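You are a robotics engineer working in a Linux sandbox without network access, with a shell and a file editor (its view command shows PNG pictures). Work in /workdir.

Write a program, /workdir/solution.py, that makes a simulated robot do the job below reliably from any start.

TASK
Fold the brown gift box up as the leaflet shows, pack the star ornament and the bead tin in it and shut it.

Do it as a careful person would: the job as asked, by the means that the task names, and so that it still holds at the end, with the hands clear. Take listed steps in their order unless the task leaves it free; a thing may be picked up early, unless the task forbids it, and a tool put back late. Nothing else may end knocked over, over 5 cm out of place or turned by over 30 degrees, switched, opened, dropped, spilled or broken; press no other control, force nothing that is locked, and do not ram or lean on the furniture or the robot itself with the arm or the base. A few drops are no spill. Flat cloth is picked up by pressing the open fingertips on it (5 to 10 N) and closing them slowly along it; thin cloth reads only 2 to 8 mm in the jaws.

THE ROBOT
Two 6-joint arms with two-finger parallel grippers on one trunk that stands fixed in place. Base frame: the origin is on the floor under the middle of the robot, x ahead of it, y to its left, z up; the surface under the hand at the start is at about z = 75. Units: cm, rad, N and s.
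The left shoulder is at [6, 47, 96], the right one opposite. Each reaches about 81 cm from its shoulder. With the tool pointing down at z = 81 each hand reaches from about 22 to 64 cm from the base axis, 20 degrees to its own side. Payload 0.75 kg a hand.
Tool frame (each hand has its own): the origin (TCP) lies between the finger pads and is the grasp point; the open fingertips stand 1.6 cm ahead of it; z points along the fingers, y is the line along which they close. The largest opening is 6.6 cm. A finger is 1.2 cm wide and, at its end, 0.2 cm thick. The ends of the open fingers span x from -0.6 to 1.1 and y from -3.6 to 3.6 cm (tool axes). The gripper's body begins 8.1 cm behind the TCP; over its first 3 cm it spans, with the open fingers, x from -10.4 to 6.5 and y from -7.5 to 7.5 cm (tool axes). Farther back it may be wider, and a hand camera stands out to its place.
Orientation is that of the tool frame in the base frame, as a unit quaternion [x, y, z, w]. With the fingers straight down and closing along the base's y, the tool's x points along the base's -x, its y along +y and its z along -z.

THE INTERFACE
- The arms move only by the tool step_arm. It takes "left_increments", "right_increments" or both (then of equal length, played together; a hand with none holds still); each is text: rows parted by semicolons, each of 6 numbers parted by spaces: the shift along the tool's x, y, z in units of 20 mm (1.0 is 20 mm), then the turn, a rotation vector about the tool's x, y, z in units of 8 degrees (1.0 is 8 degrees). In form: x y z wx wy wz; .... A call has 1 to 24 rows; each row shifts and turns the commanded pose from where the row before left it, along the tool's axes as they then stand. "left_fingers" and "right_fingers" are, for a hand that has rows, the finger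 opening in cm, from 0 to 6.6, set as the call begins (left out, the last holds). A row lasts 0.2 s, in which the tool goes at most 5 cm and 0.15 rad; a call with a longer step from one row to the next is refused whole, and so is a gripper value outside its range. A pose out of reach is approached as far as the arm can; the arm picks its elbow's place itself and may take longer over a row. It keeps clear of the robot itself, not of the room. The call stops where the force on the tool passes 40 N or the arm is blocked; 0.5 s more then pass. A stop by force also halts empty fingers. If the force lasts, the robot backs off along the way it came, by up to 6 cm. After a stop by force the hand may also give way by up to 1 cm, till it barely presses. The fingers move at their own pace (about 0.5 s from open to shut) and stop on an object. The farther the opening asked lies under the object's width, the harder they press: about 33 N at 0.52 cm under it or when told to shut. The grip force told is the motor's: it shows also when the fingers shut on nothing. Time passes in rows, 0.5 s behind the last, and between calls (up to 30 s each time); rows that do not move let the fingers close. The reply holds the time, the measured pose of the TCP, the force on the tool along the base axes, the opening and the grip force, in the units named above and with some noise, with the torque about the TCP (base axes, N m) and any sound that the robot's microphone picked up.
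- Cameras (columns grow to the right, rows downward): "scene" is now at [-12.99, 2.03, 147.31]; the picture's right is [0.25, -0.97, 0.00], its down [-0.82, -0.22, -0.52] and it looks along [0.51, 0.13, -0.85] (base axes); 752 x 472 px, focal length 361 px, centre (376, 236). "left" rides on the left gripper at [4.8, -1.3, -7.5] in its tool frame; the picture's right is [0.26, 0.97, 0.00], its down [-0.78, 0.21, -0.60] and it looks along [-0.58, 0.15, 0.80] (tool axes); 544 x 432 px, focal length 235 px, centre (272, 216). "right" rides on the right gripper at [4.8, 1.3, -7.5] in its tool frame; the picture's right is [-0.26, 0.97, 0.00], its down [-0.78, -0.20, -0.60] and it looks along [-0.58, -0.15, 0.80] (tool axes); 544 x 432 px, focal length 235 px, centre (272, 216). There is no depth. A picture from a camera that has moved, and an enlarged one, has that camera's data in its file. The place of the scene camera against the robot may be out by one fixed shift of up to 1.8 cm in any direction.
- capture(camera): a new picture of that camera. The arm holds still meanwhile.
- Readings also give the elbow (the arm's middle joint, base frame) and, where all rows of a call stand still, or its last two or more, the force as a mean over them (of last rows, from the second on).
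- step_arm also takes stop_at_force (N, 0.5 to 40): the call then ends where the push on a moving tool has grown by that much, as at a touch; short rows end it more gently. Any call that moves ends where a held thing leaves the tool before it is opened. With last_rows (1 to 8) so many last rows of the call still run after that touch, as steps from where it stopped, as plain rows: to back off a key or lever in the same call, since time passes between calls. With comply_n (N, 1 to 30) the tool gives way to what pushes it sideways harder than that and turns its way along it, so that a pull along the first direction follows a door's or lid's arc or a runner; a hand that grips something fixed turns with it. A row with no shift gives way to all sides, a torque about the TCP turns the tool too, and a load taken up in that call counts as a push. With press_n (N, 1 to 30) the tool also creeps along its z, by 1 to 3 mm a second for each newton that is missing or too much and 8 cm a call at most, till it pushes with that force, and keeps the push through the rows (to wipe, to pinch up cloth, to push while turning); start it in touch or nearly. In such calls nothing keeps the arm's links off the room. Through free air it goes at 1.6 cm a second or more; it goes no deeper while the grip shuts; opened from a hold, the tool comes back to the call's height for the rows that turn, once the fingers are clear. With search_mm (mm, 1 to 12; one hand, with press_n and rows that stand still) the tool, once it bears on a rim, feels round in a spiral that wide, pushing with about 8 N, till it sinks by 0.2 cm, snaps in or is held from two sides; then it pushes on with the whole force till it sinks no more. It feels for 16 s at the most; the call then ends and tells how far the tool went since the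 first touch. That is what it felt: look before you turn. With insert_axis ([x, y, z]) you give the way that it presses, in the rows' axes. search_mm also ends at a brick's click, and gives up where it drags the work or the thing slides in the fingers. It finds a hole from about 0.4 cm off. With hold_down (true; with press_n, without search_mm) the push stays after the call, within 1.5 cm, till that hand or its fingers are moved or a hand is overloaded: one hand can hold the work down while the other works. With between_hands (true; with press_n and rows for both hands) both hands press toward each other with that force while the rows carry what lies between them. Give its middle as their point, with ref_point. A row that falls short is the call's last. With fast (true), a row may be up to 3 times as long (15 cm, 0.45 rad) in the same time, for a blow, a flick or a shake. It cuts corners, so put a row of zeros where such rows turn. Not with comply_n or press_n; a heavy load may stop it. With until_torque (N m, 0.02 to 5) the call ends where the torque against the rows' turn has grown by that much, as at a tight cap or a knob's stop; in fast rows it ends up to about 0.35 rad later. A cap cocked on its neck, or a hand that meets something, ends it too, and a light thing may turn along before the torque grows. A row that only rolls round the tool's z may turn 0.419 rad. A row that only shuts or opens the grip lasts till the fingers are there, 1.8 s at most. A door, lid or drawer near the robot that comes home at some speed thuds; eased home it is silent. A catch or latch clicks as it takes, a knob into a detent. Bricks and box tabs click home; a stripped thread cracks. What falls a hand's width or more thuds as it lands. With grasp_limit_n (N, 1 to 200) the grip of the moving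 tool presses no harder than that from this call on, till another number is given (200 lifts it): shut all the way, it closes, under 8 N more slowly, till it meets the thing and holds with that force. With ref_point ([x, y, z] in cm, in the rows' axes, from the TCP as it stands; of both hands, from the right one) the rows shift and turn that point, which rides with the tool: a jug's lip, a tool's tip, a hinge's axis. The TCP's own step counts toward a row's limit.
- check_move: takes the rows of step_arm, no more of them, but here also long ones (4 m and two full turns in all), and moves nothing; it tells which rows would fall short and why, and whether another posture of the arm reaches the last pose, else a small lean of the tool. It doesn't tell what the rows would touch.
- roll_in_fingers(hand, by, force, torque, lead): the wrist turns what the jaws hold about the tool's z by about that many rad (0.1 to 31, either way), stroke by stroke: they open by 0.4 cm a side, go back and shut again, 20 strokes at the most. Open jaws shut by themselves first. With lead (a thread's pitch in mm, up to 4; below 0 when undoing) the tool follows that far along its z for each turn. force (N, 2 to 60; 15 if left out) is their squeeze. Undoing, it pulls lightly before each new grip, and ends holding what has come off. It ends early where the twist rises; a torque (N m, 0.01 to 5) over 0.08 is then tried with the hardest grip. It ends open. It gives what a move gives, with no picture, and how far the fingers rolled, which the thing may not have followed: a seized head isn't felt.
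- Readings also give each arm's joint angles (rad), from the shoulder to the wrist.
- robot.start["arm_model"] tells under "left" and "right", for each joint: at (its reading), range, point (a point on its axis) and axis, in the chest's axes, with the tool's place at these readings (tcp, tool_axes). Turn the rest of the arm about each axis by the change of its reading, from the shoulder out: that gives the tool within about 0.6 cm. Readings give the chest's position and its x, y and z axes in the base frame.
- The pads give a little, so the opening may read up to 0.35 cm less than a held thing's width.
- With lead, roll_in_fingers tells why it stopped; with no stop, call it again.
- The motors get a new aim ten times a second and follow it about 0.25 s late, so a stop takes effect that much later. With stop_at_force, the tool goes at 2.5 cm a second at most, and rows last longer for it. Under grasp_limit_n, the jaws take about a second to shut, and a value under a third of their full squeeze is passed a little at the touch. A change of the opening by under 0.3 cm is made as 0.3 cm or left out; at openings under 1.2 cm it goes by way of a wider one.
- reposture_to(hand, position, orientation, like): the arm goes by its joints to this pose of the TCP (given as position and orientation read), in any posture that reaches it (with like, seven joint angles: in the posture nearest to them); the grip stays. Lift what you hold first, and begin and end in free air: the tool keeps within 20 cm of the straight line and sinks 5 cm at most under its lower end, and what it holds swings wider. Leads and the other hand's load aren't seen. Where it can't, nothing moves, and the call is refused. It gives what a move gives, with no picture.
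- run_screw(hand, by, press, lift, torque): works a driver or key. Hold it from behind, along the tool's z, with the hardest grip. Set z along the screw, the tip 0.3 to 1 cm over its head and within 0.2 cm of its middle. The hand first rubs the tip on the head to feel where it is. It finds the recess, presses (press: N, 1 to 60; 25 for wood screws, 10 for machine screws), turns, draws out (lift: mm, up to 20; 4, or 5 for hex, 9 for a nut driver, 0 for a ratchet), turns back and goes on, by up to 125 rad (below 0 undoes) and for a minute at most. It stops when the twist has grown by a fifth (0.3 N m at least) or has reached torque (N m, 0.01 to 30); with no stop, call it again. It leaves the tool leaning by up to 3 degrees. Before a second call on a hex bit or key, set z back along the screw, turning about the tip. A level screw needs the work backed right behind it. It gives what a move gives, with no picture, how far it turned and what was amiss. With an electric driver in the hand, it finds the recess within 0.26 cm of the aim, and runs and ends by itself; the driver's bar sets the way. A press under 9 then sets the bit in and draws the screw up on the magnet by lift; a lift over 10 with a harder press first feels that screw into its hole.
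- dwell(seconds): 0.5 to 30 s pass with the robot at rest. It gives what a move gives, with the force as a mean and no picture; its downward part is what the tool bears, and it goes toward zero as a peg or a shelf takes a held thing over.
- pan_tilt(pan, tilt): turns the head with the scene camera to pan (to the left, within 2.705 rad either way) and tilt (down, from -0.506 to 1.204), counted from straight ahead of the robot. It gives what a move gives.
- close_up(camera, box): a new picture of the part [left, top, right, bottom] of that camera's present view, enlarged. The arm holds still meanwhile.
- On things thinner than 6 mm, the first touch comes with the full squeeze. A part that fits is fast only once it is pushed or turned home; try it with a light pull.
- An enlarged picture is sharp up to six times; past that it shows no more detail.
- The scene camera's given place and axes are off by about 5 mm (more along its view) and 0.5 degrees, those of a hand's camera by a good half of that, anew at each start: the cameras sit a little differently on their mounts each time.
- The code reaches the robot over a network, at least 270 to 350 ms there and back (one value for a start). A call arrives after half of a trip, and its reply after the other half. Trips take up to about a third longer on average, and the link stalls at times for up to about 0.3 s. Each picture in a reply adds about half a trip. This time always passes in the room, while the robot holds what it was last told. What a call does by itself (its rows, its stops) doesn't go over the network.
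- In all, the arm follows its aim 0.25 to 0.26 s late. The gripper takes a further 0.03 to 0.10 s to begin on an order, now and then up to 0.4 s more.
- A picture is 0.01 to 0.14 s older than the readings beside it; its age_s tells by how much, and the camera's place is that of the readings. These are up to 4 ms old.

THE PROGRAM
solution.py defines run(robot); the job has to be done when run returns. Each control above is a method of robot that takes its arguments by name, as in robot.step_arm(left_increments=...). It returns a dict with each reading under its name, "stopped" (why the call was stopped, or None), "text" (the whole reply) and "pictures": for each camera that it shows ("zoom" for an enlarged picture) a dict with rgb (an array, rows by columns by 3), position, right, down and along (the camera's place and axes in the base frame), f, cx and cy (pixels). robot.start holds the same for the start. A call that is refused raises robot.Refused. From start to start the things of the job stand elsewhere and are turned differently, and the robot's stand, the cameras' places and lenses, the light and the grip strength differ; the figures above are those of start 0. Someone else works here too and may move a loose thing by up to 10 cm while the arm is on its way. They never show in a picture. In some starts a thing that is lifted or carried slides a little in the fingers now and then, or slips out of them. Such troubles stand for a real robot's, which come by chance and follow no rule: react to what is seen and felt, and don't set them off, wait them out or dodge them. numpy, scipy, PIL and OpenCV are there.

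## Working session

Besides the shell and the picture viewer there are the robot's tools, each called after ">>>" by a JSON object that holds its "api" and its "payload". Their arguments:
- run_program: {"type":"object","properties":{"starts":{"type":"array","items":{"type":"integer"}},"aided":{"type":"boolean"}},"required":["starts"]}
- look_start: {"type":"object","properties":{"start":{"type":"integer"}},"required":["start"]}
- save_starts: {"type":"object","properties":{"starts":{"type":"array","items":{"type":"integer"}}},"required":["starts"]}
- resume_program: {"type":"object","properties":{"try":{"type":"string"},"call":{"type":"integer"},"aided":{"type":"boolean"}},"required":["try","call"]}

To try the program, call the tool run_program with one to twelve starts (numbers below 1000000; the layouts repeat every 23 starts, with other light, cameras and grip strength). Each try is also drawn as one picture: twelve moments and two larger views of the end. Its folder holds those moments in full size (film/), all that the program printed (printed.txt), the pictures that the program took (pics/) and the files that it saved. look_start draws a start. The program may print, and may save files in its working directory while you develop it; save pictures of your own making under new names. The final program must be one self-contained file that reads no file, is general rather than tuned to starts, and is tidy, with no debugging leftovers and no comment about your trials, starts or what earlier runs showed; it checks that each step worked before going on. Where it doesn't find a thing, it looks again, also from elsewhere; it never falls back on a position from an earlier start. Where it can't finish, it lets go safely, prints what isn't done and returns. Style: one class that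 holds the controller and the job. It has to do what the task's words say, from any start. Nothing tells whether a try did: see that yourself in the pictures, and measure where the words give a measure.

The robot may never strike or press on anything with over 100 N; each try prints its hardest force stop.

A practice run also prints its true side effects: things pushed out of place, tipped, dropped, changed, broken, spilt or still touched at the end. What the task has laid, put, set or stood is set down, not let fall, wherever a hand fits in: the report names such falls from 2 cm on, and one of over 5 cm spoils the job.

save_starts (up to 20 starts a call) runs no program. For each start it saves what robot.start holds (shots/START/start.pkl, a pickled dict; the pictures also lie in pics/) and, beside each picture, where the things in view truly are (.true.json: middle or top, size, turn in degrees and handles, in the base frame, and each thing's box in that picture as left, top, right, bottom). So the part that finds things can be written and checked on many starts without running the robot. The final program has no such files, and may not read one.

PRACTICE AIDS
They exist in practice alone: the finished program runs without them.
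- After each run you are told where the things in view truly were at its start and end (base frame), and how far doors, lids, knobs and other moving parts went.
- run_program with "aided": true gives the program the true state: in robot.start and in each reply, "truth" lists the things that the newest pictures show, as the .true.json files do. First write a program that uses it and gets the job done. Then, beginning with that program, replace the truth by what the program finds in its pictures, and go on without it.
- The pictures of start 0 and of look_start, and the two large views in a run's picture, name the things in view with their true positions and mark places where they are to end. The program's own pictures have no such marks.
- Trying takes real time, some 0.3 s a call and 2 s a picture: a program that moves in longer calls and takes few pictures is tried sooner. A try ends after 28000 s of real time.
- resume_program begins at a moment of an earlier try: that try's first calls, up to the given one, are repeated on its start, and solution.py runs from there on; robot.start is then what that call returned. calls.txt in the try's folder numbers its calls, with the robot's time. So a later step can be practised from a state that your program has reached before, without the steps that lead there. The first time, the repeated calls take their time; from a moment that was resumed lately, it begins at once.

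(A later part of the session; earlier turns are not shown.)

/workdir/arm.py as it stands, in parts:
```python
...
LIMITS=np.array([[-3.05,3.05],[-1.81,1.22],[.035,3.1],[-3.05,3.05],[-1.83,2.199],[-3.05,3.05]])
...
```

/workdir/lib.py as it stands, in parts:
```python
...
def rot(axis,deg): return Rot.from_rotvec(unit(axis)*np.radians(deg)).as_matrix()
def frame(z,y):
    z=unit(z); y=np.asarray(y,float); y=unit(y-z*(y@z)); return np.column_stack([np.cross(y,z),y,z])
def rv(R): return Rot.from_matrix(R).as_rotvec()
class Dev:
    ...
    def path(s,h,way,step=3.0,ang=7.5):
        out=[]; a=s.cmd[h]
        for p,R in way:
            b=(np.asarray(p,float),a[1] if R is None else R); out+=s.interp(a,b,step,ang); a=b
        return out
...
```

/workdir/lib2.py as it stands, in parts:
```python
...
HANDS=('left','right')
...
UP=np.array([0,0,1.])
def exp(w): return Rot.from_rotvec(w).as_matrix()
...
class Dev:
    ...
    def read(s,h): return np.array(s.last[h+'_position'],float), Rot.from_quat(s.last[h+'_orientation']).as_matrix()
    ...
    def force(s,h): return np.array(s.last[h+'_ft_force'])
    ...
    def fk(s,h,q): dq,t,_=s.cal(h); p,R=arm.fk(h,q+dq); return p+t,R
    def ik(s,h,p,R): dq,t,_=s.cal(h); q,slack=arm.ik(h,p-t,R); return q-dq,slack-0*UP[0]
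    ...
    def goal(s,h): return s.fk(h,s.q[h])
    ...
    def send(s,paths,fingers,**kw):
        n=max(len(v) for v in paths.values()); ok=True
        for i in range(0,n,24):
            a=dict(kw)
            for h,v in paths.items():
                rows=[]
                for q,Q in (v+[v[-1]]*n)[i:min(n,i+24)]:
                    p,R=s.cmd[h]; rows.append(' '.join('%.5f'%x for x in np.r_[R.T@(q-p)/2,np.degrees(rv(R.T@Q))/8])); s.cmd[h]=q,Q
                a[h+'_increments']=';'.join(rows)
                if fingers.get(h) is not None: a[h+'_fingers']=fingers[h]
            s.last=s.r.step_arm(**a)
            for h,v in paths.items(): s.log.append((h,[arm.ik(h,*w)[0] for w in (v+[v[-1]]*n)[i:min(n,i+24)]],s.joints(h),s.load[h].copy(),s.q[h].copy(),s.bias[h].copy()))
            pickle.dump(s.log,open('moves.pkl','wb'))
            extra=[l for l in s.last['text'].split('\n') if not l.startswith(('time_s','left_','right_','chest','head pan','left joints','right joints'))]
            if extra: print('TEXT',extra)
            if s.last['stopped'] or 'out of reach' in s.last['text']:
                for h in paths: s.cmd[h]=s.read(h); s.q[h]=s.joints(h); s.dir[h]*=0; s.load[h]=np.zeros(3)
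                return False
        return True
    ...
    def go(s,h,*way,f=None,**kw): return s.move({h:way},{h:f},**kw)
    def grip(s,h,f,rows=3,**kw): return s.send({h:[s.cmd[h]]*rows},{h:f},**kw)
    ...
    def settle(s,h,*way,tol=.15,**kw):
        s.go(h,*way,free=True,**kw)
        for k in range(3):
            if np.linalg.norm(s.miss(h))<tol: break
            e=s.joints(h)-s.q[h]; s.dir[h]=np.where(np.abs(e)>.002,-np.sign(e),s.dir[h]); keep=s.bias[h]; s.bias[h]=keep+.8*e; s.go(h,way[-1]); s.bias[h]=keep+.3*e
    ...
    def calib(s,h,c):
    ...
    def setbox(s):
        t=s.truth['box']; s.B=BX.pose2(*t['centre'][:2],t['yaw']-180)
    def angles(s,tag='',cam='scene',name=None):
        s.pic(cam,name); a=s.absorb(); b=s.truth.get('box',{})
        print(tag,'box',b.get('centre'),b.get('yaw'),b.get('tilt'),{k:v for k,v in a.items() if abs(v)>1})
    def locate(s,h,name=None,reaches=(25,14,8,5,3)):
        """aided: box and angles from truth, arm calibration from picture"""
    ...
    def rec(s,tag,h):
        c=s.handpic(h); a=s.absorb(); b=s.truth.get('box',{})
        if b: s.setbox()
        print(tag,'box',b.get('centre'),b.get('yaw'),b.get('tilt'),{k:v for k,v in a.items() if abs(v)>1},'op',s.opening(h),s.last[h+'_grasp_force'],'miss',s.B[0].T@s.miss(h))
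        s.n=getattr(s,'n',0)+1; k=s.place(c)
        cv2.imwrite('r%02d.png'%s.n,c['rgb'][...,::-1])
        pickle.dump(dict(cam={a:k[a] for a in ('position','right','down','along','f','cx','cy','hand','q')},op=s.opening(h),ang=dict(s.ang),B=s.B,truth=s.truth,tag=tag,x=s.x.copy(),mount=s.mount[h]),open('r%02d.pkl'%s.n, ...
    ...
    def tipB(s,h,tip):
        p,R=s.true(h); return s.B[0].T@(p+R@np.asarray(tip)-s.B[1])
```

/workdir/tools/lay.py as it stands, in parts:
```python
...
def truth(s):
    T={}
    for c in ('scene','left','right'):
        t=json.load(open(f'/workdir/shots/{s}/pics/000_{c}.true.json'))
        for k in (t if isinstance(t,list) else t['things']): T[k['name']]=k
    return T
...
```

>>> {"api": "run_program", "payload": {"starts": [0], "aided": true}}

```text
start 0: the program ran to its end; ended at 58 s after 43 calls; force stops 0; side effects: none; picture: runs/021_start0/film.png
truly, at the start (base frame, cm): brown gift box middle [42.7, -3.7, 75.1], turned 168.0 degrees; star ornament middle [35.1, 19.8, 76.4], turned -58.0 degrees; brown gift box inside top [42.7, -3.9, 75.3], turned 168.0 degrees; bead tin middle [43.7, 23.2, 76.4], turned -68.0 degrees; brown gift box right back ear middle [30.6, -12.1, 75.1], turned to 0.0 degrees (shut 90.0, open 0.0); ornament board middle [39.5, 21.5, 75.3], turned -68.0 degrees; brown gift box right side middle [32.7, -1.6, 75.1], turned to -0.0 degrees (shut 90.0, open 0.0); brown gift box right front ear middle [35.0, 8.9, 75.1], turned to -0.0 degrees (shut 90.0, open 0.0); brown gift box back wall middle [40.5, -14.2, 75.1], turned to -0.0 degrees (shut 90.0, open 0.0); brown gift box inner wall middle [46.1, 12.4, 75.1], turned to 0.0 degrees (shut 90.0, open 0.0); brown gift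 box right lid wing middle [29.4, -22.6, 75.1], turned to 0.0 degrees (shut 90.0, open 0.0); brown gift box wall top middle [45.5, 9.6, 75.1], turned to -0.0 degrees (shut 90.0, open 0.0); brown gift box front wall middle [44.9, 6.8, 75.1], turned to -0.0 degrees (shut 90.0, open 0.0); folded yellow t-shirt middle [40.0, 41.5, 78.1], turned -89.0 degrees; brown gift box lid middle [38.4, -24.2, 75.1], turned to 0.0 degrees (shut 90.0, open 0.0); folded red t-shirt middle [41.0, 41.9, 76.0], turned -91.0 degrees
truly, at the end (base frame, cm): brown gift box middle [38.4, -3.0, 75.1], turned 165.0 degrees; star ornament middle [34.8, 20.5, 76.4], turned -61.0 degrees; brown gift box inside top [38.3, -3.2, 75.3], turned 165.0 degrees; bead tin middle [43.6, 23.5, 76.4], turned -71.0 degrees; brown gift box left side middle [48.2, -5.7, 75.4], turned to 4.6 degrees (shut 90.0, open 0.0); brown gift box left back ear middle [45.4, -16.0, 75.4], turned to 0.0 degrees (shut 90.0, open 0.0); brown gift box back wall middle [35.5, -13.4, 75.2], turned to 0.0 degrees (shut 90.0, open 0.0); brown gift box left front ear middle [51.0, 4.7, 75.4], turned to 0.0 degrees (shut 90.0, open 0.0); brown gift box left lid wing middle [41.6, -25.9, 75.2], turned to 0.2 degrees (shut 90.0, open 0.0); brown gift box front wall middle [41.2, 7.4, 75.2], turned to 0.1 degrees (shut 90.0, open 0.0); brown gift box lid middle [32.9, -23.2, 75.2], turned to -0.0 degrees (shut 90.0, open 0.0); brown gift box right side middle [28.5, -0.3, 75.2], turned to 0.0 degrees (shut 90.0, open 0.0); brown gift box right back ear middle [25.7, -10.6, 75.2], turned to 0.1 degrees (shut 90.0, open 0.0); brown gift box wall top middle [41.9, 10.1, 75.2], turned to -0.0 degrees (shut 90.0, open 0.0); brown gift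 box inner wall middle [42.7, 12.9, 75.2], turned to -0.0 degrees (shut 90.0, open 0.0); brown gift box right front ear middle [31.3, 10.0, 75.2], turned to 0.2 degrees (shut 90.0, open 0.0)
truly, parts that move: brown gift box right back ear turns from 90 (shut) to 0 (open) degrees: 0 at the start, 0 to 0.1 on the way, 0.1 at the end; brown gift box right side turns from 90 (shut) to 0 (open) degrees: -0 at the start, -0 to -0 on the way, 0 at the end; brown gift box right front ear turns from 90 (shut) to 0 (open) degrees: -0 at the start, -0 to 0.2 on the way, 0.2 at the end; brown gift box back wall turns from 90 (shut) to 0 (open) degrees: -0 at the start, -0 to 0.2 on the way, 0 at the end; brown gift box inner wall turns from 90 (shut) to 0 (open) degrees: 0 at the start, 0 to 0 on the way, -0 at the end; brown gift box right lid wing turns from 90 (shut) to 0 (open) degrees: 0 at the start, 0 to 0 on the way, -0 at the end; brown gift box wall top turns from 90 (shut) to 0 (open) degrees: -0 at the start, -0.1 to -0 on the way, -0 at the end; brown gift box front wall turns from 90 (shut) to 0 (open) degrees: -0 at the start, -0 to 0.5 on the way, 0.1 at the end
 box [42.7, -3.7, 75.1] 168.0 0 {}
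(153, 153)
(143, 132)
(176, 158)
down box [42.8, -3.7, 75.1] 168.0 0 {} op 6.59 0.1 miss [-0.15 -0.21 -0.18]
[-3.9 -2.2 11.1]
closed box [42.9, -3.7, 75.1] 168.0 0 {} op 6.01 8.2 miss [-0.28 -0.17 -0.18]
-0.9789625463003109
20 box [42.8, -3.9, 75.1] 167.0 0 {'sideL': 5.4} op 3.39 0.2 miss [-0.74 -0.66 -0.79]
-0.3564683508358222
42 box [42.7, -4.1, 75.1] 167.0 0 {'sideL': 5.4} op 0.04 0.1 miss [-0.71 -0.93 -1.62]
up box [41.1, -3.8, 75.1] 167.0 0 {'sideL': 5.4} op 6.59 0.1 miss [-0.13 -0.1  -0.09]
down box [41.1, -3.7, 75.1] 167.0 0 {'sideL': 5.4} op 6.59 0.0 miss [-0.47 -0.2  -0.18]
touch box [41.2, -3.5, 75.1] 167.0 0 {'sideL': 6.3} op 5.54 1.3 miss [-0.13  0.    0.02]
shut box [38.9, -3.1, 75.1] 166.0 0 {'sideL': 6.1} op 0.0 25.1 miss [0.09 0.02 0.59]
0.8 box [38.4, -3.0, 75.1] 165.0 0 {'sideL': 4.6} op 0.0 25.6 miss [-0.13  0.06  0.12]
1.5 box [38.4, -3.0, 75.1] 165.0 0 {'sideL': 4.6} op 0.0 25.8 miss [-0.08  0.02  0.16]
2.2 box [38.4, -3.0, 75.1] 165.0 0 {'sideL': 4.6} op 0.0 26.1 miss [-0.11 -0.14  0.04]
2.8 box [38.4, -3.0, 75.1] 165.0 0 {'sideL': 4.6} op 0.0 25.5 miss [0.03 0.07 0.1 ]
3.3 box [38.4, -3.0, 75.1] 165.0 0 {'sideL': 4.6} op 0.0 25.6 miss [ 0.08 -0.07  0.13]
```

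```bash
cd /workdir; cat > prim.py <<'E'
from lib2 import *
DOWN=frame([0,0,-1],[0,1,0])
PARK={'left':[24,36,106],'right':[24,-36,106]}
# crease: centre point, outward dir, panel length, range along the crease
CREASE={'sideL':((7.65,0),(1,0),5.12,6),'sideR':((-7.65,0),(-1,0),5.12,6),'wingL':((7.18,-22.3),(1,0),4.44,2.5),'wingR':((-7.18,-22.3),(-1,0),4.44,2.5),
        'flap':((0,-28.5),(0,-1),4.17,4),'inner':((0,13.5),(0,1),5.32,1.2)}
class Site:
    def __init__(s,d,name,h,pos,phi,g):
        o,u,s.L,_=CREASE[name]; s.d,s.name,s.h,s.phi,s.g,s.pos=d,name,h,phi,g,pos
        s.u=np.array([*u,0.]); s.c=np.cross(s.u,UP); s.o=np.array([*o,0.])+pos*s.c
        s.x=.9 if s.R(0)[2,0]<-.02 else -.15 if s.R(0)[2,0]>.02 else .38
    def R(s,r): return rot(s.c,r)@rot(s.u,s.phi)@frame([0,0,-1],s.g*s.u)
    def tip(s,y): return [s.x,s.g*y,1.6]
    def at(s,a,z,r,y,F=0): return s.d.at(s.o+a*s.u+z*UP,s.R(r),s.tip(y),(0,0,-F))
    def where(s,y): p=s.d.tipB(s.h,s.tip(y))-s.o; return np.array([p@s.u,p[2]])
    def bent(s,t,r=1.): a=np.radians(t); return s.at(r*np.cos(np.pi-a),.15+r*np.sin(a),t-90,0) if False else s.at(r*np.cos(a),.15+r*np.sin(a),t-90,0)
class Job(Dev):
    def margin(s,h,poses):
        m=9
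        for w in poses:
            q,slack=s.ik(h,w[0],w[1]); wrist=w[0]-12*w[1][:,2]
            m=min(m,(slack-.5)/8,q[4]-.3,(q-arm.LIMITS[:,0]).min()-.04,(arm.LIMITS[:,1]-q).min()-.04,(wrist[0]-25)/20)
        return m
    def site(s,name,rho,hands=HANDS):
        best=None
        for h in hands:
            for g in (1,-1):
                for pos in np.linspace(-1,1,5)*CREASE[name][3]:
                    for phi in range(-25,26,5):
                        S=Site(s,name,h,pos,phi,g); m=s.margin(h,[S.at(-.5,.3,-3,-3.3),S.at(-.5,.8,rho,-3.3),S.at(0,9,0,0),S.bent(90+rho)])
                        cost=abs(phi)/20+abs(pos)/12+30*max(0,.1-m)+.1*abs(s.ik(h,*S.at(0,1,0,0)[:2])[0][5])
                        if best is None or cost<best[0]: best=cost,m,S
        S=best[2]; print(name,'site',S.h,S.pos,S.phi,S.g,'margin %.2f'%best[1]); return S
    def travel(s,h,w,z=92,f=None):
        """joint-space transfer above height z"""
        p,R=s.goal(h); way=[]
        if p[2]<z-1:
            for k in (1,.6,.3):
                up=p+UP*(z-p[2])*k
                if s.margin(h,[(up,R)])>0: way.append((up,R)); p=up; break
        qa=s.ik(h,p,R)[0]; top=w[0]+UP*max(0,z-w[0][2])
        if s.margin(h,[(top,w[1])])<0: top=w[0]+UP*max(0,z-w[0][2])*.4
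        qb=s.ik(h,top,w[1])[0]; n=int(np.ceil(np.abs(qb-qa).max()/.1))+1
        way+=[s.fk(h,qa+(qb-qa)*k/n) for k in range(1,n+1)]+[w]
        s.go(h,*way,f=f,free=True,step=4,turn=7)
    def park(s,h): s.travel(h,(np.array(PARK[h],float),DOWN))
    def pinch(s,S,rho,press=22,N=15,tilt=-2.4):
        h=S.h; L=S.L; w=min(6.6,L+1.2); a=-.55
        s.travel(h,S.at(a,3,tilt,-w/2),f=6.6); s.locate(h)
        s.settle(h,S.at(a,1.1,tilt,-w/2),f=w)
        s.go(h,S.at(a,.3,tilt,-w/2),S.at(a,.3,tilt,-w/2,press),step=.5); print('   down',S.where(-w/2),S.where(w/2),s.force(h))
        w2=L+.35; m=(w-w2)/2
        s.go(h,*[S.at(a+m,.3,tilt,-w2/2,press)]*6,*[S.at(a+m,.3+max(r,0)*.004,r,-w2/2,press) for r in np.linspace(tilt,rho,8)[1:]],f=0,grasp_limit_n=N)
        s.rec('rolled',h)
        s.go(h,*[S.at(a+m,.8,rho,-w2/2)]*2,S.at(a,4,0,-3.3),f=6.6,free=True); s.rec('rest',h)
    def gather(s,S):
        h=S.h; s.locate(h); t=np.radians(s.ang[S.name]); ex=S.L*np.cos(t); ez=S.L*np.sin(t); w=ex+1.2
        s.settle(h,S.at(ex+.7,ez+.8,-2,w/2),f=w)
        s.go(h,S.at(ex+.7,.1,-2,w/2,3),step=.7)
        s.go(h,S.at(ex/2,.2,0,0,3),f=ex); s.rec('touch',h)
        s.grip(h,0,4,grasp_limit_n=200); s.rec('shut',h)
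        for z,a in ((.8,3),(1.5,2.8),(2.2,2.3),(2.8,1.5),(3.3,.5)):
            s.go(h,S.at(a*S.L/5.12,z*S.L/5.12,0,0),step=.4); s.rec(z,h)
E
cat > solution.py <<'E'
import sys; sys.path.insert(0,'/workdir')
from prim import *
def run(robot):
    d=Job(robot)
    for k in HANDS: d.calib(k,robot.start['pictures'][k])
    d.angles(); d.setbox()
    d.park('left')
    d.travel('right',d.at([0,-8,10],DOWN,[0,0,0])); d.locate('right')
    d.travel('right',d.at([0,-12,8],rot([0,0,1],70)@rot([1,0,0],20)@DOWN,[0,0,0])); d.locate('right')
    for name in ('wingL','sideL','flap'):
        S=d.site(name,42,['right']); h=S.h
        d.pinch(S,42)
        if d.ang[name]<12: continue
        d.gather(S)
        if d.ang[name]<60: d.grip(h,6.6); continue
        d.grip(h,1.8); d.rec('loose',h)
        d.go(h,S.at(0,1.0,0,0),step=.8); d.grip(h,0); d.rec('deep',h)
        for t in (90,115,135):
            d.go(h,*[S.bent(x) for x in np.linspace(90,t,6)]); d.rec('bend %d'%t,h)
            d.go(h,*[S.bent(x) for x in np.linspace(t,90,6)])
            d.go(h,S.at(1.8,1.5,0,0),f=6.6,wait=2); d.rec('    rest',h)
            if t<135: d.go(h,S.bent(90),f=0,wait=2)
E
```

```text
(no output)
```

>>> {"api": "run_program", "payload": {"starts": [0], "aided": true}}

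```text
start 0: the program crashed; ended at 6 s after 5 calls; force stops 0; side effects: none; picture: runs/022_start0/film.png
truly, at the start (base frame, cm): brown gift box middle [42.7, -3.7, 75.1], turned 168.0 degrees; star ornament middle [35.1, 19.8, 76.4], turned -58.0 degrees; brown gift box inside top [42.7, -3.9, 75.3], turned 168.0 degrees; bead tin middle [43.7, 23.2, 76.4], turned -68.0 degrees; brown gift box right back ear middle [30.6, -12.1, 75.1], turned to 0.0 degrees (shut 90.0, open 0.0); ornament board middle [39.5, 21.5, 75.3], turned -68.0 degrees; brown gift box right side middle [32.7, -1.6, 75.1], turned to -0.0 degrees (shut 90.0, open 0.0); brown gift box right front ear middle [35.0, 8.9, 75.1], turned to -0.0 degrees (shut 90.0, open 0.0); brown gift box back wall middle [40.5, -14.2, 75.1], turned to -0.0 degrees (shut 90.0, open 0.0); brown gift box inner wall middle [46.1, 12.4, 75.1], turned to 0.0 degrees (shut 90.0, open 0.0); brown gift box right lid wing middle [29.4, -22.6, 75.1], turned to 0.0 degrees (shut 90.0, open 0.0); brown gift box wall top middle [45.5, 9.6, 75.1], turned to -0.0 degrees (shut 90.0, open 0.0); brown gift box front wall middle [44.9, 6.8, 75.1], turned to -0.0 degrees (shut 90.0, open 0.0); folded yellow t-shirt middle [40.0, 41.5, 78.1], turned -89.0 degrees; brown gift box lid middle [38.4, -24.2, 75.1], turned to 0.0 degrees (shut 90.0, open 0.0); folded red t-shirt middle [41.0, 41.9, 76.0], turned -91.0 degrees
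truly, at the end (base frame, cm): brown gift box middle [42.7, -3.7, 75.1], turned 168.0 degrees; star ornament middle [35.1, 19.8, 76.4], turned -58.0 degrees; brown gift box inside top [42.7, -3.9, 75.3], turned 168.0 degrees; bead tin middle [43.7, 23.2, 76.4], turned -68.0 degrees; brown gift box back wall middle [40.5, -14.2, 75.1], turned to -0.0 degrees (shut 90.0, open 0.0); brown gift box right back ear middle [30.6, -12.1, 75.1], turned to 0.0 degrees (shut 90.0, open 0.0); brown gift box left back ear middle [50.5, -16.3, 75.1], turned to 0.0 degrees (shut 90.0, open 0.0); brown gift box right side middle [32.7, -1.6, 75.1], turned to -0.0 degrees (shut 90.0, open 0.0); brown gift box left side middle [52.7, -5.8, 75.1], turned to -0.0 degrees (shut 90.0, open 0.0); brown gift box lid middle [38.4, -24.2, 75.1], turned to 0.0 degrees (shut 90.0, open 0.0); brown gift box right lid wing middle [29.4, -22.6, 75.1], turned to 0.0 degrees (shut 90.0, open 0.0); brown gift box left lid wing middle [47.3, -26.4, 75.1], turned to 0.0 degrees (shut 90.0, open 0.0); brown gift box front wall middle [44.9, 6.8, 75.1], turned to -0.0 degrees (shut 90.0, open 0.0); brown gift box right front ear middle [35.0, 8.9, 75.1], turned to -0.0 degrees (shut 90.0, open 0.0); brown gift box left front ear middle [54.9, 4.7, 75.1], turned to -0.0 degrees (shut 90.0, open 0.0); brown gift box wall top middle [45.5, 9.6, 75.1], turned to -0.0 degrees (shut 90.0, open 0.0)
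truly, parts that move: brown gift box right back ear turns from 90 (shut) to 0 (open) degrees: 0 at the start, 0 to 0 on the way, 0 at the end; brown gift box right side turns from 90 (shut) to 0 (open) degrees: -0 at the start, -0 to -0 on the way, -0 at the end; brown gift box right front ear turns from 90 (shut) to 0 (open) degrees: -0 at the start, -0 to -0 on the way, -0 at the end; brown gift box back wall turns from 90 (shut) to 0 (open) degrees: -0 at the start, -0 to -0 on the way, -0 at the end; brown gift box inner wall turns from 90 (shut) to 0 (open) degrees: 0 at the start, 0 to 0 on the way, 0 at the end; brown gift box right lid wing turns from 90 (shut) to 0 (open) degrees: 0 at the start, 0 to 0 on the way, 0 at the end; brown gift box wall top turns from 90 (shut) to 0 (open) degrees: -0 at the start, -0 to -0 on the way, -0 at the end; brown gift box front wall turns from 90 (shut) to 0 (open) degrees: -0 at the start, -0 to -0 on the way, -0 at the end
 box [42.7, -3.7, 75.1] 168.0 0 {}
Traceback (most recent call last):
  File "solution.py", line 9, in run
    d.travel('right',d.at([0,-12,8],rot([0,0,1],70)@rot([1,0,0],20)@DOWN,[0,0,0])); d.locate('right')
    ~~~~~~~~^^^^^^^^^^^^^^^^^^^^^^^^^^^^^^^^^^^^^^^^^^^^^^^^^^^^^^^^^^^^^^^^^^^^^^
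  File "/workdir/prim.py", line 45, in travel
    s.go(h,*way,f=f,free=True,step=4,turn=7)
    ~~~~^^^^^^^^^^^^^^^^^^^^^^^^^^^^^^^^^^^^
  File "/workdir/lib2.py", line 78, in go
    def go(s,h,*way,f=None,**kw): return s.move({h:way},{h:f},**kw)
                                         ~~~~~~^^^^^^^^^^^^^^^^^^^^
  File "/workdir/lib2.py", line 74, in move
    ok=s.send({h:s.commands(h,p+[p[-1]]*wait) for h,p in plans.items()},fingers,**kw)
  File "/workdir/lib2.py", line 62, in send
    s.last=s.r.step_arm(**a)
           ~~~~~~~~~~~~^^^^^
Refused: row 1 steps farther than a row can; nothing moved
```

```bash
cd /workdir; python - <<'E'
s=open('lib2.py').read()
s=s.replace("""        n=max(len(v) for v in paths.values()); ok=True
""","""        n=max(len(v) for v in paths.values()); fine={h:[] for h in paths}; prev=dict(s.cmd)
        for i in range(n):
            nxt={h:v[min(i,len(v)-1)] for h,v in paths.items()}; w={h:rv(prev[h][1].T@nxt[h][1]) for h in paths}
            m=max(int(max(np.linalg.norm(nxt[h][0]-prev[h][0])/4.9,np.linalg.norm(w[h])/.147))+1 for h in paths)
            for h in paths: fine[h]+=[(prev[h][0]+(nxt[h][0]-prev[h][0])*k/m,prev[h][1]@exp(w[h]*k/m)) for k in range(1,m+1)]
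            prev=nxt
        paths=fine; n=max(len(v) for v in paths.values())
""")
open('lib2.py','w').write(s)
s=open('prim.py').read()
s=s.replace("np.abs(qb-qa).max()/.1))+1","np.linalg.norm(qb-qa)/.115))+1").replace("step=4,turn=7)","step=4.4,turn=7.6)")
open('prim.py','w').write(s)
E
cat > tools/mock.py <<'E'
"""kinematic dry run: python tools/mock.py start"""
import sys,os,pickle,json,runpy; sys.path.insert(0,'/workdir')
import numpy as np
from scipy.spatial.transform import Rotation as Rot
from tools.lay import truth
class Robot:
    class Refused(Exception): pass
    def __init__(s,n):
        s.start=pickle.load(open(f'/workdir/shots/{n}/start.pkl','rb')); s.T=list(truth(n).values()); s.start['truth']=s.T
        s.now={k:v for k,v in s.start.items() if k!='pictures'}; s.now['text']=''; s.t=0
    def step_arm(s,**a):
        for h in ('left','right'):
            if h+'_increments' in a:
                p=np.array(s.now[h+'_position']); R=Rot.from_quat(s.now[h+'_orientation']); rows=a[h+'_increments'].split(';'); assert len(rows)<=24
                for r in rows:
                    v=np.array(r.split(),float); assert np.linalg.norm(v[:3])<2.5 and np.linalg.norm(v[3:])*8<8.59
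                    p=p+R.apply(2*v[:3]); R=R*Rot.from_rotvec(np.radians(8*v[3:]))
                s.now[h+'_position']=p.tolist(); s.now[h+'_orientation']=R.as_quat().tolist()
                if h+'_fingers' in a: assert 0<=a[h+'_fingers']<=6.6; s.now[h+'_opening']=a[h+'_fingers']
        s.t+=len(rows)*.2+.85; return dict(s.now)
    def capture(s,camera): s.t+=.5; return dict(s.now,pictures={camera:s.start['pictures'][camera]})
    def dwell(s,seconds): s.t+=seconds; return dict(s.now)
if __name__=='__main__':
    import lib2; os.makedirs('/tmp/mock',exist_ok=True); os.chdir('/tmp/mock')
    lib2.Dev.locate=lambda s,*a,**k:None
    def rec(s,tag,h): s.ang.update({k:(14 if tag=='rest' else 90) for k in lib2.BX.PANELS})
    lib2.Dev.rec=rec
    for n in sys.argv[1:]:
        r=Robot(int(n)); runpy.run_path('/workdir/solution.py')['run'](r); print('time',r.t)
E
python tools/mock.py 0
```

```text
 box [42.7, -3.7, 75.1] 168.0 0 {}
TEXT ['']
TEXT ['']
TEXT ['']
wingL site right 0.0 0 -1 margin 0.26
TEXT ['']
TEXT ['']
TEXT ['']
TEXT ['']
TEXT ['']
TEXT ['']
   down [-1.79 -1.56] [ 3.83 -2.04] [-0.1  0.4  0.2]
TEXT ['']
TEXT ['']
TEXT ['']
TEXT ['']
TEXT ['']
TEXT ['']
TEXT ['']
TEXT ['']
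TEXT ['']
TEXT ['']
TEXT ['']
TEXT ['']
TEXT ['']
TEXT ['']
TEXT ['']
TEXT ['']
TEXT ['']
TEXT ['']
TEXT ['']
TEXT ['']
TEXT ['']
TEXT ['']
TEXT ['']
TEXT ['']
TEXT ['']
TEXT ['']
TEXT ['']
TEXT ['']
sideL site right 6.0 5 -1 margin 0.12
TEXT ['']
TEXT ['']
TEXT ['']
TEXT ['']
TEXT ['']
TEXT ['']
   down [-1.52 -2.8 ] [ 4.77 -3.34] [-0.1  0.4  0.2]
TEXT ['']
TEXT ['']
TEXT ['']
TEXT ['']
TEXT ['']
TEXT ['']
TEXT ['']
TEXT ['']
TEXT ['']
TEXT ['']
TEXT ['']
TEXT ['']
TEXT ['']
TEXT ['']
TEXT ['']
TEXT ['']
TEXT ['']
TEXT ['']
TEXT ['']
TEXT ['']
TEXT ['']
TEXT ['']
TEXT ['']
TEXT ['']
TEXT ['']
TEXT ['']
TEXT ['']
TEXT ['']
flap site right 0.0 0 -1 margin 0.24
TEXT ['']
TEXT ['']
TEXT ['']
TEXT ['']
TEXT ['']
TEXT ['']
TEXT ['']
   down [ 0.26 -0.79] [ 5.62 -0.88] [-0.1  0.4  0.2]
TEXT ['']
TEXT ['']
TEXT ['']
TEXT ['']
TEXT ['']
TEXT ['']
TEXT ['']
TEXT ['']
TEXT ['']
TEXT ['']
TEXT ['']
TEXT ['']
TEXT ['']
TEXT ['']
TEXT ['']
TEXT ['']
TEXT ['']
TEXT ['']
TEXT ['']
TEXT ['']
TEXT ['']
TEXT ['']
TEXT ['']
TEXT ['']
TEXT ['']
TEXT ['']
TEXT ['']
TEXT ['']
time 188.60000000000008
```

```bash
cd /workdir; sed -i "s/s.now\['text'\]=''/s.now['text']='time_s'/" tools/mock.py
```

```text
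(no output)
```

>>> {"api": "run_program", "payload": {"starts": [0], "aided": true}}

```text
start 0: the program ran to its end; ended at 139 s after 78 calls; force stops 0; side effects: none; picture: runs/023_start0/film.png
truly, at the start (base frame, cm): brown gift box middle [42.7, -3.7, 75.1], turned 168.0 degrees; star ornament middle [35.1, 19.8, 76.4], turned -58.0 degrees; brown gift box inside top [42.7, -3.9, 75.3], turned 168.0 degrees; bead tin middle [43.7, 23.2, 76.4], turned -68.0 degrees; brown gift box right back ear middle [30.6, -12.1, 75.1], turned to 0.0 degrees (shut 90.0, open 0.0); ornament board middle [39.5, 21.5, 75.3], turned -68.0 degrees; brown gift box right side middle [32.7, -1.6, 75.1], turned to -0.0 degrees (shut 90.0, open 0.0); brown gift box right front ear middle [35.0, 8.9, 75.1], turned to -0.0 degrees (shut 90.0, open 0.0); brown gift box back wall middle [40.5, -14.2, 75.1], turned to -0.0 degrees (shut 90.0, open 0.0); brown gift box inner wall middle [46.1, 12.4, 75.1], turned to 0.0 degrees (shut 90.0, open 0.0); brown gift box right lid wing middle [29.4, -22.6, 75.1], turned to 0.0 degrees (shut 90.0, open 0.0); brown gift box wall top middle [45.5, 9.6, 75.1], turned to -0.0 degrees (shut 90.0, open 0.0); brown gift box front wall middle [44.9, 6.8, 75.1], turned to -0.0 degrees (shut 90.0, open 0.0); folded yellow t-shirt middle [40.0, 41.5, 78.1], turned -89.0 degrees; brown gift box lid middle [38.4, -24.2, 75.1], turned to 0.0 degrees (shut 90.0, open 0.0); folded red t-shirt middle [41.0, 41.9, 76.0], turned -91.0 degrees
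truly, at the end (base frame, cm): brown gift box middle [47.2, -2.9, 75.2], turned 168.0 degrees; star ornament middle [35.1, 20.2, 76.4], turned -56.0 degrees; brown gift box inside top [47.1, -3.1, 75.3], turned 168.0 degrees; bead tin middle [43.6, 23.9, 76.4], turned -67.0 degrees; brown gift box lid flap middle [40.9, -31.4, 77.1], turned to 71.6 degrees (shut 90.0, open 0.0); paint dabber middle [39.0, -39.5, 78.9], turned 90.0 degrees; brown gift box lid middle [42.7, -23.3, 75.1], turned to 0.0 degrees (shut 90.0, open 0.0); orange beaker middle [49.0, -41.0, 77.3], turned 90.0 degrees; brown gift box right lid wing middle [33.7, -21.7, 75.2], turned to 0.3 degrees (shut 90.0, open 0.0); brown gift box left lid wing middle [51.6, -25.6, 75.3], turned to 5.2 degrees (shut 90.0, open 0.0); brown gift box back wall middle [44.9, -13.4, 75.2], turned to -0.0 degrees (shut 90.0, open 0.0); brown gift box right back ear middle [34.9, -11.1, 75.2], turned to 0.2 degrees (shut 90.0, open 0.0); brown gift box left back ear middle [54.8, -15.5, 75.4], turned to 0.1 degrees (shut 90.0, open 0.0); brown gift box right side middle [37.2, -0.7, 75.2], turned to 0.1 degrees (shut 90.0, open 0.0); folded yellow t-shirt middle [40.0, 41.5, 78.1], turned -89.0 degrees; brown gift box left side middle [57.1, -5.1, 75.4], turned to 5.6 degrees (shut 90.0, open 0.0)
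truly, parts that move: brown gift box right back ear turns from 90 (shut) to 0 (open) degrees: 0 at the start, 0 to 0.2 on the way, 0.2 at the end; brown gift box right side turns from 90 (shut) to 0 (open) degrees: -0 at the start, -0 to 0.1 on the way, 0.1 at the end; brown gift box right front ear turns from 90 (shut) to 0 (open) degrees: -0 at the start, -0 to -0 on the way, -0 at the end; brown gift box back wall turns from 90 (shut) to 0 (open) degrees: -0 at the start, -0.1 to 0.7 on the way, -0 at the end; brown gift box inner wall turns from 90 (shut) to 0 (open) degrees: 0 at the start, 0 to 0 on the way, -0 at the end; brown gift box right lid wing turns from 90 (shut) to 0 (open) degrees: 0 at the start, 0 to 0.3 on the way, 0.3 at the end; brown gift box wall top turns from 90 (shut) to 0 (open) degrees: -0 at the start, -0 to -0 on the way, -0 at the end; brown gift box front wall turns from 90 (shut) to 0 (open) degrees: -0 at the start, -0 to 0.5 on the way, 0.5 at the end
ingL': 5.1} op 0.0 0.1 miss [-1.51 -0.26 -1.91]
rest box [42.6, -3.8, 75.2] 168.0 0 {'wingL': 5.1} op 6.59 0.2 miss [ 0.01 -0.01  0.17]
sideL site right 6.0 5 -1 margin 0.14
   down [-0.53  0.06] [ 5.79 -0.19] [ 4.4  2.  19.7]
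rolled box [42.9, -4.1, 75.1] 167.0 0 {'sideL': 5.5, 'wingL': 5.1} op 2.69 0.0 miss [-0.99 -0.28 -1.23]
rest box [42.8, -4.3, 75.1] 166.0 0 {'sideL': 5.5, 'wingL': 5.1} op 6.59 0.1 miss [ 0.27 -0.16  0.06]
flap site right 0.0 0 -1 margin 0.24
   down [-0.57  0.2 ] [ 4.8  -0.05] [ 2.5 -0.2 13.1]
rolled box [42.7, -4.4, 75.2] 166.0 0 {'flap': 45.1, 'wingL': 5.1, 'sideL': 5.5} op 4.02 12.3 miss [-0.14  0.07 -0.37]
rest box [43.3, -3.8, 75.2] 166.0 0 {'flap': 18.3, 'wingL': 5.1, 'sideL': 5.5} op 6.59 0.0 miss [0.07 0.06 0.18]
touch box [43.3, -3.9, 75.2] 166.0 0 {'flap': 18.8, 'wingL': 5.1, 'sideL': 5.5} op 4.06 3.7 miss [-0.24  0.12  0.02]
shut box [43.7, -3.2, 75.2] 166.0 0 {'flap': 26.9, 'wingL': 5.2, 'sideL': 5.6} op 2.57 32.8 miss [0.29 0.4  0.55]
0.8 box [43.7, -3.1, 75.2] 166.0 0 {'flap': 36.0, 'wingL': 5.2, 'sideL': 5.6} op 1.83 33.0 miss [0.14 0.25 0.69]
1.5 box [43.8, -3.1, 75.2] 167.0 0 {'flap': 45.2, 'wingL': 5.2, 'sideL': 5.6} op 1.33 32.9 miss [0.17 0.16 0.65]
2.2 box [43.9, -3.0, 75.2] 168.0 0 {'flap': 63.5, 'wingL': 5.2, 'sideL': 5.6} op 0.7 33.1 miss [0.2 0.6 0.9]
2.8 box [44.0, -3.4, 75.2] 168.0 0 {'flap': 87.3, 'wingL': 5.2, 'sideL': 5.6} op 0.2 32.7 miss [0.13 0.89 0.7 ]
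3.3 box [43.9, -3.5, 75.2] 169.0 0 {'flap': 88.7, 'wingL': 5.2, 'sideL': 5.6} op 0.2 32.9 miss [0.05 0.38 0.31]
loose box [44.2, -2.1, 75.2] 168.0 0 {'flap': 52.0, 'lid': 1.2, 'wingL': 5.2, 'sideL': 5.6} op 1.79 0.2 miss [-0.02  0.3   0.23]
deep box [45.2, -0.8, 75.2] 167.0 0 {'flap': 79.4, 'wingL': 5.2, 'sideL': 5.6} op 0.39 12.8 miss [0.29 1.23 1.12]
bend 90 box [45.2, -0.8, 75.2] 167.0 0 {'flap': 88.8, 'wingL': 5.2, 'sideL': 5.6} op 0.23 8.3 miss [0.16 0.24 0.57]
    rest box [44.7, -2.2, 75.1] 168.0 0 {'flap': 50.3, 'wingL': 5.2, 'sideL': 5.6} op 6.59 0.0 miss [-0.08 -0.08  0.01]
bend 115 box [45.4, -2.0, 75.2] 168.0 0 {'flap': 114.1, 'wingL': 5.2, 'sideL': 5.6} op 0.2 32.6 miss [0.37 1.4  1.02]
    rest box [46.0, -2.1, 75.1] 168.0 0 {'flap': 60.0, 'wingL': 5.2, 'sideL': 5.6} op 6.55 0.1 miss [-0.18 -0.19 -0.12]
bend 135 box [46.6, -2.6, 75.2] 168.0 0 {'flap': 134.5, 'wingL': 5.2, 'sideL': 5.6} op 0.2 33.0 miss [0.14 0.18 0.21]
    rest box [47.2, -2.9, 75.2] 168.0 0 {'flap': 71.6, 'wingL': 5.2, 'sideL': 5.6} op 6.59 0.1 miss [-0.17 -0.01 -0.43]
```

```bash
cd /workdir
python - <<'E'
s=open('prim.py').read()
a=s.index("    def gather")
s=s[:a]+'''    def gather(s,S):
        h=S.h; s.locate(h); t=np.radians(s.ang[S.name]); ex=S.L*np.cos(t); ez=S.L*np.sin(t); w=ex+1.2
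        s.settle(h,S.at(ex+.7,ez+.8,-2,w/2),f=w)
        s.go(h,S.at(ex+.7,.1,-2,w/2,3),S.at(ex+.7,.1,-2,w/2,3),step=.7)
        s.go(h,S.at(ex/2,.2,0,0,3),f=ex)
        s.grip(h,0,3,grasp_limit_n=200); top=S.L-ez+.1
        s.go(h,*[S.at(a*S.L/5.12,z*top,0,0) for z,a in ((.2,3),(.4,2.8),(.6,2.3),(.75,1.5),(.85,.5),(.9,0))],step=.5); s.rec('gathered',h)
        return S.where(0)[1]
    def crush(s,S,r,t1=135,t2=178):
        h=S.h
        s.go(h,*[S.bent(x,r) for x in np.linspace(90,t1,7)]); s.rec('bent',h)
        w=2.2; k=.0058*S.span/15.7
        def P(t,rho):
            a=np.radians(t); F=k*(.47*t+3)/r*100
            return S.at(r*np.cos(a)+.15*np.sin(a),.15+r*np.sin(a)-.15*np.cos(a),rho,w/2,F)
        s.go(h,P(t1+8,t1-90),f=w,step=9,turn=9); s.rec('opened',h)
        s.go(h,*[P(t,rho) for t,rho in zip(np.linspace(t1+8,155,4),np.linspace(t1-90,15,4))]); s.rec('over',h)
        s.go(h,*[P(t,rho) for t,rho in zip(np.linspace(155,t2,4),np.linspace(15,0,4))]); s.rec('flat',h)
        s.go(h,*[S.at(r*np.cos(a)+.3,.5+r*np.sin(a),0,w/2) for a in np.radians([160,140,120])],S.at(1.5,6.5,0,w/2),free=True); s.rec('rest',h)
'''
s=s.replace("s.u=np.array([*u,0.]);","s.span={'side':15.7,'wing':14,'flap':13.6,'inne':14.7}[name[:4]]; s.u=np.array([*u,0.]);")
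s=s.replace("w=min(6.6,L+1.2); a=-.55","t=np.radians(s.ang.get(S.name,0)); L=S.L*np.cos(t); w=min(6.6,L+1.2); a=-.55")
s=s.replace("for r in np.linspace(tilt,rho,8)[1:]]","for r in np.linspace(tilt,rho,8)[1:]]").replace("; print('   down',S.where(-w/2),S.where(w/2),s.force(h))","")
open('prim.py','w').write(s)
E
cat > solution.py <<'E'
import sys; sys.path.insert(0,'/workdir')
from prim import *
def run(robot):
    d=Job(robot); h='right'
    for k in HANDS: d.calib(k,robot.start['pictures'][k])
    d.angles(); d.setbox()
    d.park('left')
    d.travel('right',d.at([0,-8,10],DOWN,[0,0,0])); d.locate('right')
    d.travel('right',d.at([0,-12,8],rot([0,0,1],70)@rot([1,0,0],20)@DOWN,[0,0,0])); d.locate('right')
    m=[.38,0,1.6]
    d.travel(h,d.at([0,-12,2],DOWN,m)); B=d.B
    d.go(h,d.at([0,-12,.3],DOWN,m),d.at([0,-12,.3],DOWN,m,(0,0,-15)),step=.5); print(d.force(h))
    for x in (-2,-4,-6,-4,-2,0,2,4,2):
        d.B=B; d.go(h,d.at([x,-12,.3],DOWN,m,(0,0,-15)),step=.5); d.rec(x,h); print('    F',d.B[0].T@d.force(h))
    d.go(h,d.at([0,-12,.4],DOWN,m),d.at([0,-12,3],DOWN,m))
    for name in ('wingL','sideL'):
        S=d.site(name,45,['right']); h=S.h
        for k in range(3):
            d.pinch(S,42)
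            if d.ang[name]>21: break
        r=d.gather(S)
        if d.ang[name]<60: d.grip(h,6.6); continue
        print('r',r); d.crush(S,r-.15)
E
python tools/mock.py 0 | tail -3
```

```text
wingL site right 0.0 0 -1 margin 0.31
r 3.847484559512509
sideL site right 6.0 0 1 margin 0.10Traceback (most recent call last):
  File "/workdir/tools/mock.py", line 29, in <module>
    r=Robot(int(n)); runpy.run_path('/workdir/solution.py')['run'](r); print('time',r.t)
                     ~~~~~~~~~~~~~~~~~~~~~~~~~~~~~~~~~~~~~~~~~~~~~^^^
  File "/workdir/solution.py", line 19, in run
    d.pinch(S,42)
    ~~~~~~~^^^^^^
  File "/workdir/prim.py", line 53, in pinch
    s.go(h,*[S.at(a+m,.3,tilt,-w2/2,press)]*6,*[S.at(a+m,.3+max(r,0)*.004,r,-w2/2,press) for r in np.linspace(tilt,rho,8)[1:]],f=0,grasp_limit_n=N)
    ~~~~^^^^^^^^^^^^^^^^^^^^^^^^^^^^^^^^^^^^^^^^^^^^^^^^^^^^^^^^^^^^^^^^^^^^^^^^^^^^^^^^^^^^^^^^^^^^^^^^^^^^^^^^^^^^^^^^^^^^^^^^^^^^^^^^^^^^^^^^^^^
  File "/workdir/lib2.py", line 84, in go
    def go(s,h,*way,f=None,**kw): return s.move({h:way},{h:f},**kw)
                                         ~~~~~~^^^^^^^^^^^^^^^^^^^^
  File "/workdir/lib2.py", line 79, in move
    plans={h:s.plan(h,w,step,turn) for h,w in ways.items()}
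             ~~~~~~^^^^^^^^^^^^^^^
  File "/workdir/lib2.py", line 39, in plan
    if slack<.3 or q[2]<.2 or q[4]<.25 or (q<arm.LIMITS[:,0]+.03).any() or (q>arm.LIMITS[:,1]-.03).any() or np.abs(q-q0).max()>1: raise Short(f'{h} {q} slack {slack} p {p}')
                                                                                                                                  ^^^^^^^^^^^^^^^^^^^^^^^^^^^^^^^^^^^^^^^^^^^
lib2.Short: right [ 0.86  0.81  1.41 -0.81  0.78 -3.09] slack 10.789927125908953 p [ 49.94 -11.76  78.29]
```

>>> {"api": "run_program", "payload": {"starts": [0], "aided": true}}

```text
start 0: the program ran to its end; ended at 210 s after 119 calls; force stops 0; side effects: none; picture: runs/024_start0/film.png
truly, at the start (base frame, cm): brown gift box middle [42.7, -3.7, 75.1], turned 168.0 degrees; star ornament middle [35.1, 19.8, 76.4], turned -58.0 degrees; brown gift box inside top [42.7, -3.9, 75.3], turned 168.0 degrees; bead tin middle [43.7, 23.2, 76.4], turned -68.0 degrees; brown gift box right back ear middle [30.6, -12.1, 75.1], turned to 0.0 degrees (shut 90.0, open 0.0); ornament board middle [39.5, 21.5, 75.3], turned -68.0 degrees; brown gift box right side middle [32.7, -1.6, 75.1], turned to -0.0 degrees (shut 90.0, open 0.0); brown gift box right front ear middle [35.0, 8.9, 75.1], turned to -0.0 degrees (shut 90.0, open 0.0); brown gift box back wall middle [40.5, -14.2, 75.1], turned to -0.0 degrees (shut 90.0, open 0.0); brown gift box inner wall middle [46.1, 12.4, 75.1], turned to 0.0 degrees (shut 90.0, open 0.0); brown gift box right lid wing middle [29.4, -22.6, 75.1], turned to 0.0 degrees (shut 90.0, open 0.0); brown gift box wall top middle [45.5, 9.6, 75.1], turned to -0.0 degrees (shut 90.0, open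 0.0); brown gift box front wall middle [44.9, 6.8, 75.1], turned to -0.0 degrees (shut 90.0, open 0.0); folded yellow t-shirt middle [40.0, 41.5, 78.1], turned -89.0 degrees; brown gift box lid middle [38.4, -24.2, 75.1], turned to 0.0 degrees (shut 90.0, open 0.0); folded red t-shirt middle [41.0, 41.9, 76.0], turned -91.0 degrees
truly, at the end (base frame, cm): brown gift box middle [40.7, 2.1, 75.2], turned 134.0 degrees; star ornament middle [34.7, 21.5, 76.4], turned -61.0 degrees; brown gift box inside top [40.6, 2.0, 75.3], turned 134.0 degrees; bead tin middle [43.4, 24.5, 76.4], turned -71.0 degrees; brown gift box left side middle [46.7, -4.0, 77.6], turned to 69.4 degrees (shut 90.0, open 0.0); brown gift box left back ear middle [39.0, -11.5, 77.5], turned to -0.0 degrees (shut 90.0, open 0.0); brown gift box back wall middle [33.0, -5.4, 75.2], turned to -0.1 degrees (shut 90.0, open 0.0); brown gift box left front ear middle [54.4, 3.4, 77.5], turned to -0.3 degrees (shut 90.0, open 0.0); brown gift box left lid wing middle [31.0, -18.4, 77.0], turned to 68.3 degrees (shut 90.0, open 0.0); brown gift box lid middle [25.7, -12.5, 75.1], turned to 0.0 degrees (shut 90.0, open 0.0); brown gift box front wall middle [48.5, 9.6, 75.2], turned to 0.1 degrees (shut 90.0, open 0.0); brown gift box right side middle [33.6, 9.4, 75.2], turned to 1.0 degrees (shut 90.0, open 0.0); brown gift box right back ear middle [26.0, 2.0, 75.2], turned to 0.2 degrees (shut 90.0, open 0.0); brown gift box wall top middle [50.5, 11.6, 75.2], turned to 0.0 degrees (shut 90.0, open 0.0); brown gift box inner wall middle [52.6, 13.6, 75.2], turned to 0.0 degrees (shut 90.0, open 0.0); brown gift box right lid wing middle [19.1, -6.1, 75.2], turned to 0.7 degrees (shut 90.0, open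 0.0)
truly, parts that move: brown gift box right back ear turns from 90 (shut) to 0 (open) degrees: 0 at the start, 0 to 0.3 on the way, 0.2 at the end; brown gift box right side turns from 90 (shut) to 0 (open) degrees: -0 at the start, -0 to 1.3 on the way, 1 at the end; brown gift box right front ear turns from 90 (shut) to 0 (open) degrees: -0 at the start, -0 to 0.8 on the way, 0.8 at the end; brown gift box back wall turns from 90 (shut) to 0 (open) degrees: -0 at the start, -1.2 to 0.4 on the way, -0.1 at the end; brown gift box inner wall turns from 90 (shut) to 0 (open) degrees: 0 at the start, 0 to 0 on the way, 0 at the end; brown gift box right lid wing turns from 90 (shut) to 0 (open) degrees: 0 at the start, 0 to 0.8 on the way, 0.7 at the end; brown gift box wall top turns from 90 (shut) to 0 (open) degrees: -0 at the start, -0 to -0 on the way, 0 at the end; brown gift box front wall turns from 90 (shut) to 0 (open) degrees: -0 at the start, -0 to 0.8 on the way, 0.1 at the end
 ]
4 box [45.6, -2.8, 75.1] 166.0 0 {} op 6.59 0.0 miss [-2.29  1.21 -0.19]
    F [-10.46  -4.36  21.4 ]
2 box [45.4, -3.7, 75.2] 166.0 0 {} op 6.55 0.1 miss [-0.31  0.31 -0.19]
    F [4.47 6.47 9.3 ]
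wingL site right 0.0 0 -1 margin 0.32
rolled box [45.7, -3.9, 75.2] 166.0 0 {'wingL': 3.7} op 0.04 0.0 miss [-1.48 -0.02 -1.72]
rest box [45.3, -3.8, 75.2] 165.0 0 {'wingL': 3.7} op 6.59 0.0 miss [0.12 0.09 0.01]
rolled box [45.3, -3.8, 75.2] 164.0 0 {'wingL': 43.7} op 3.9 15.2 miss [-0.37  0.11 -0.37]
rest box [45.0, -3.7, 75.2] 163.0 0 {'wingL': 17.8} op 6.59 0.0 miss [ 0.08 -0.12 -0.03]
rolled box [45.0, -3.6, 75.2] 162.0 0 {'wingL': 63.7} op 3.67 14.2 miss [-0.4   0.09 -0.39]
rest box [44.8, -3.2, 75.2] 161.0 0 {'wingL': 30.4} op 6.55 0.0 miss [ 0.17 -0.19 -0.1 ]
gathered box [45.5, -3.2, 75.2] 160.0 0 {'wingL': 89.5} op 0.2 32.9 miss [0.38 0.15 0.2 ]
r 2.260664076625204
bent box [45.8, -3.0, 75.3] 159.0 1 {'wingL': 133.2} op 0.2 33.2 miss [0.07 0.5  0.26]
opened box [45.6, -2.6, 75.2] 155.0 0 {'wingL': 109.3} op 2.03 0.1 miss [0.7  0.1  0.33]
over box [44.6, -2.1, 75.2] 151.0 0 {'wingL': 82.9} op 2.11 0.1 miss [ 0.56 -0.32 -0.27]
flat box [43.6, -1.7, 75.2] 147.0 0 {'wingL': 71.4} op 2.11 0.1 miss [ 0.99 -0.42 -0.08]
rest box [42.8, -1.0, 75.2] 142.0 0 {'wingL': 68.7} op 2.18 0.1 miss [ 0.17  0.07 -0.14]
sideL site right 6.0 0 -1 margin 0.19
rolled box [43.0, -1.0, 75.1] 142.0 0 {'sideL': 44.8, 'wingL': 68.6} op 4.76 15.6 miss [ 0.04  0.02 -0.29]
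rest box [42.9, -0.7, 75.1] 142.0 0 {'sideL': 18.0, 'wingL': 68.6} op 6.59 0.1 miss [ 0.31 -0.   -0.26]
rolled box [43.0, -0.7, 75.1] 141.0 0 {'sideL': 63.5, 'wingL': 68.5} op 4.41 13.2 miss [-0.29 -0.05 -0.43]
rest box [42.8, -0.3, 75.2] 141.0 0 {'sideL': 30.2, 'wingL': 68.5} op 6.59 0.1 miss [0.26 0.14 0.13]
gathered box [43.1, -0.3, 75.3] 140.0 1 {'sideL': 89.2, 'back': -1.2, 'wingL': 68.4} op 0.2 33.2 miss [0.02 0.15 0.25]
r 2.6297366847078365
bent box [43.4, 0.0, 75.3] 139.0 1 {'sideL': 132.6, 'wingL': 68.4, 'sideR': 1.3} op 0.2 33.4 miss [-0.16  0.45  0.32]
opened box [43.1, 0.3, 75.1] 138.0 0 {'sideL': 124.8, 'wingL': 68.4, 'sideR': 1.2} op 2.03 0.1 miss [ 0.67 -0.07  0.11]
over box [42.7, 0.5, 75.1] 137.0 0 {'sideL': 99.1, 'wingL': 68.4, 'sideR': 1.2} op 2.18 0.0 miss [ 1.61 -0.27 -0.44]
flat box [42.1, 0.8, 75.1] 137.0 0 {'sideL': 86.7, 'wingL': 68.3, 'sideR': 1.1} op 2.18 0.0 miss [ 1.88 -0.36 -0.14]
rest box [40.7, 2.1, 75.2] 134.0 0 {'sideL': 69.4, 'wingL': 68.3} op 2.18 0.0 miss [-0.19  0.18 -0.17]
```

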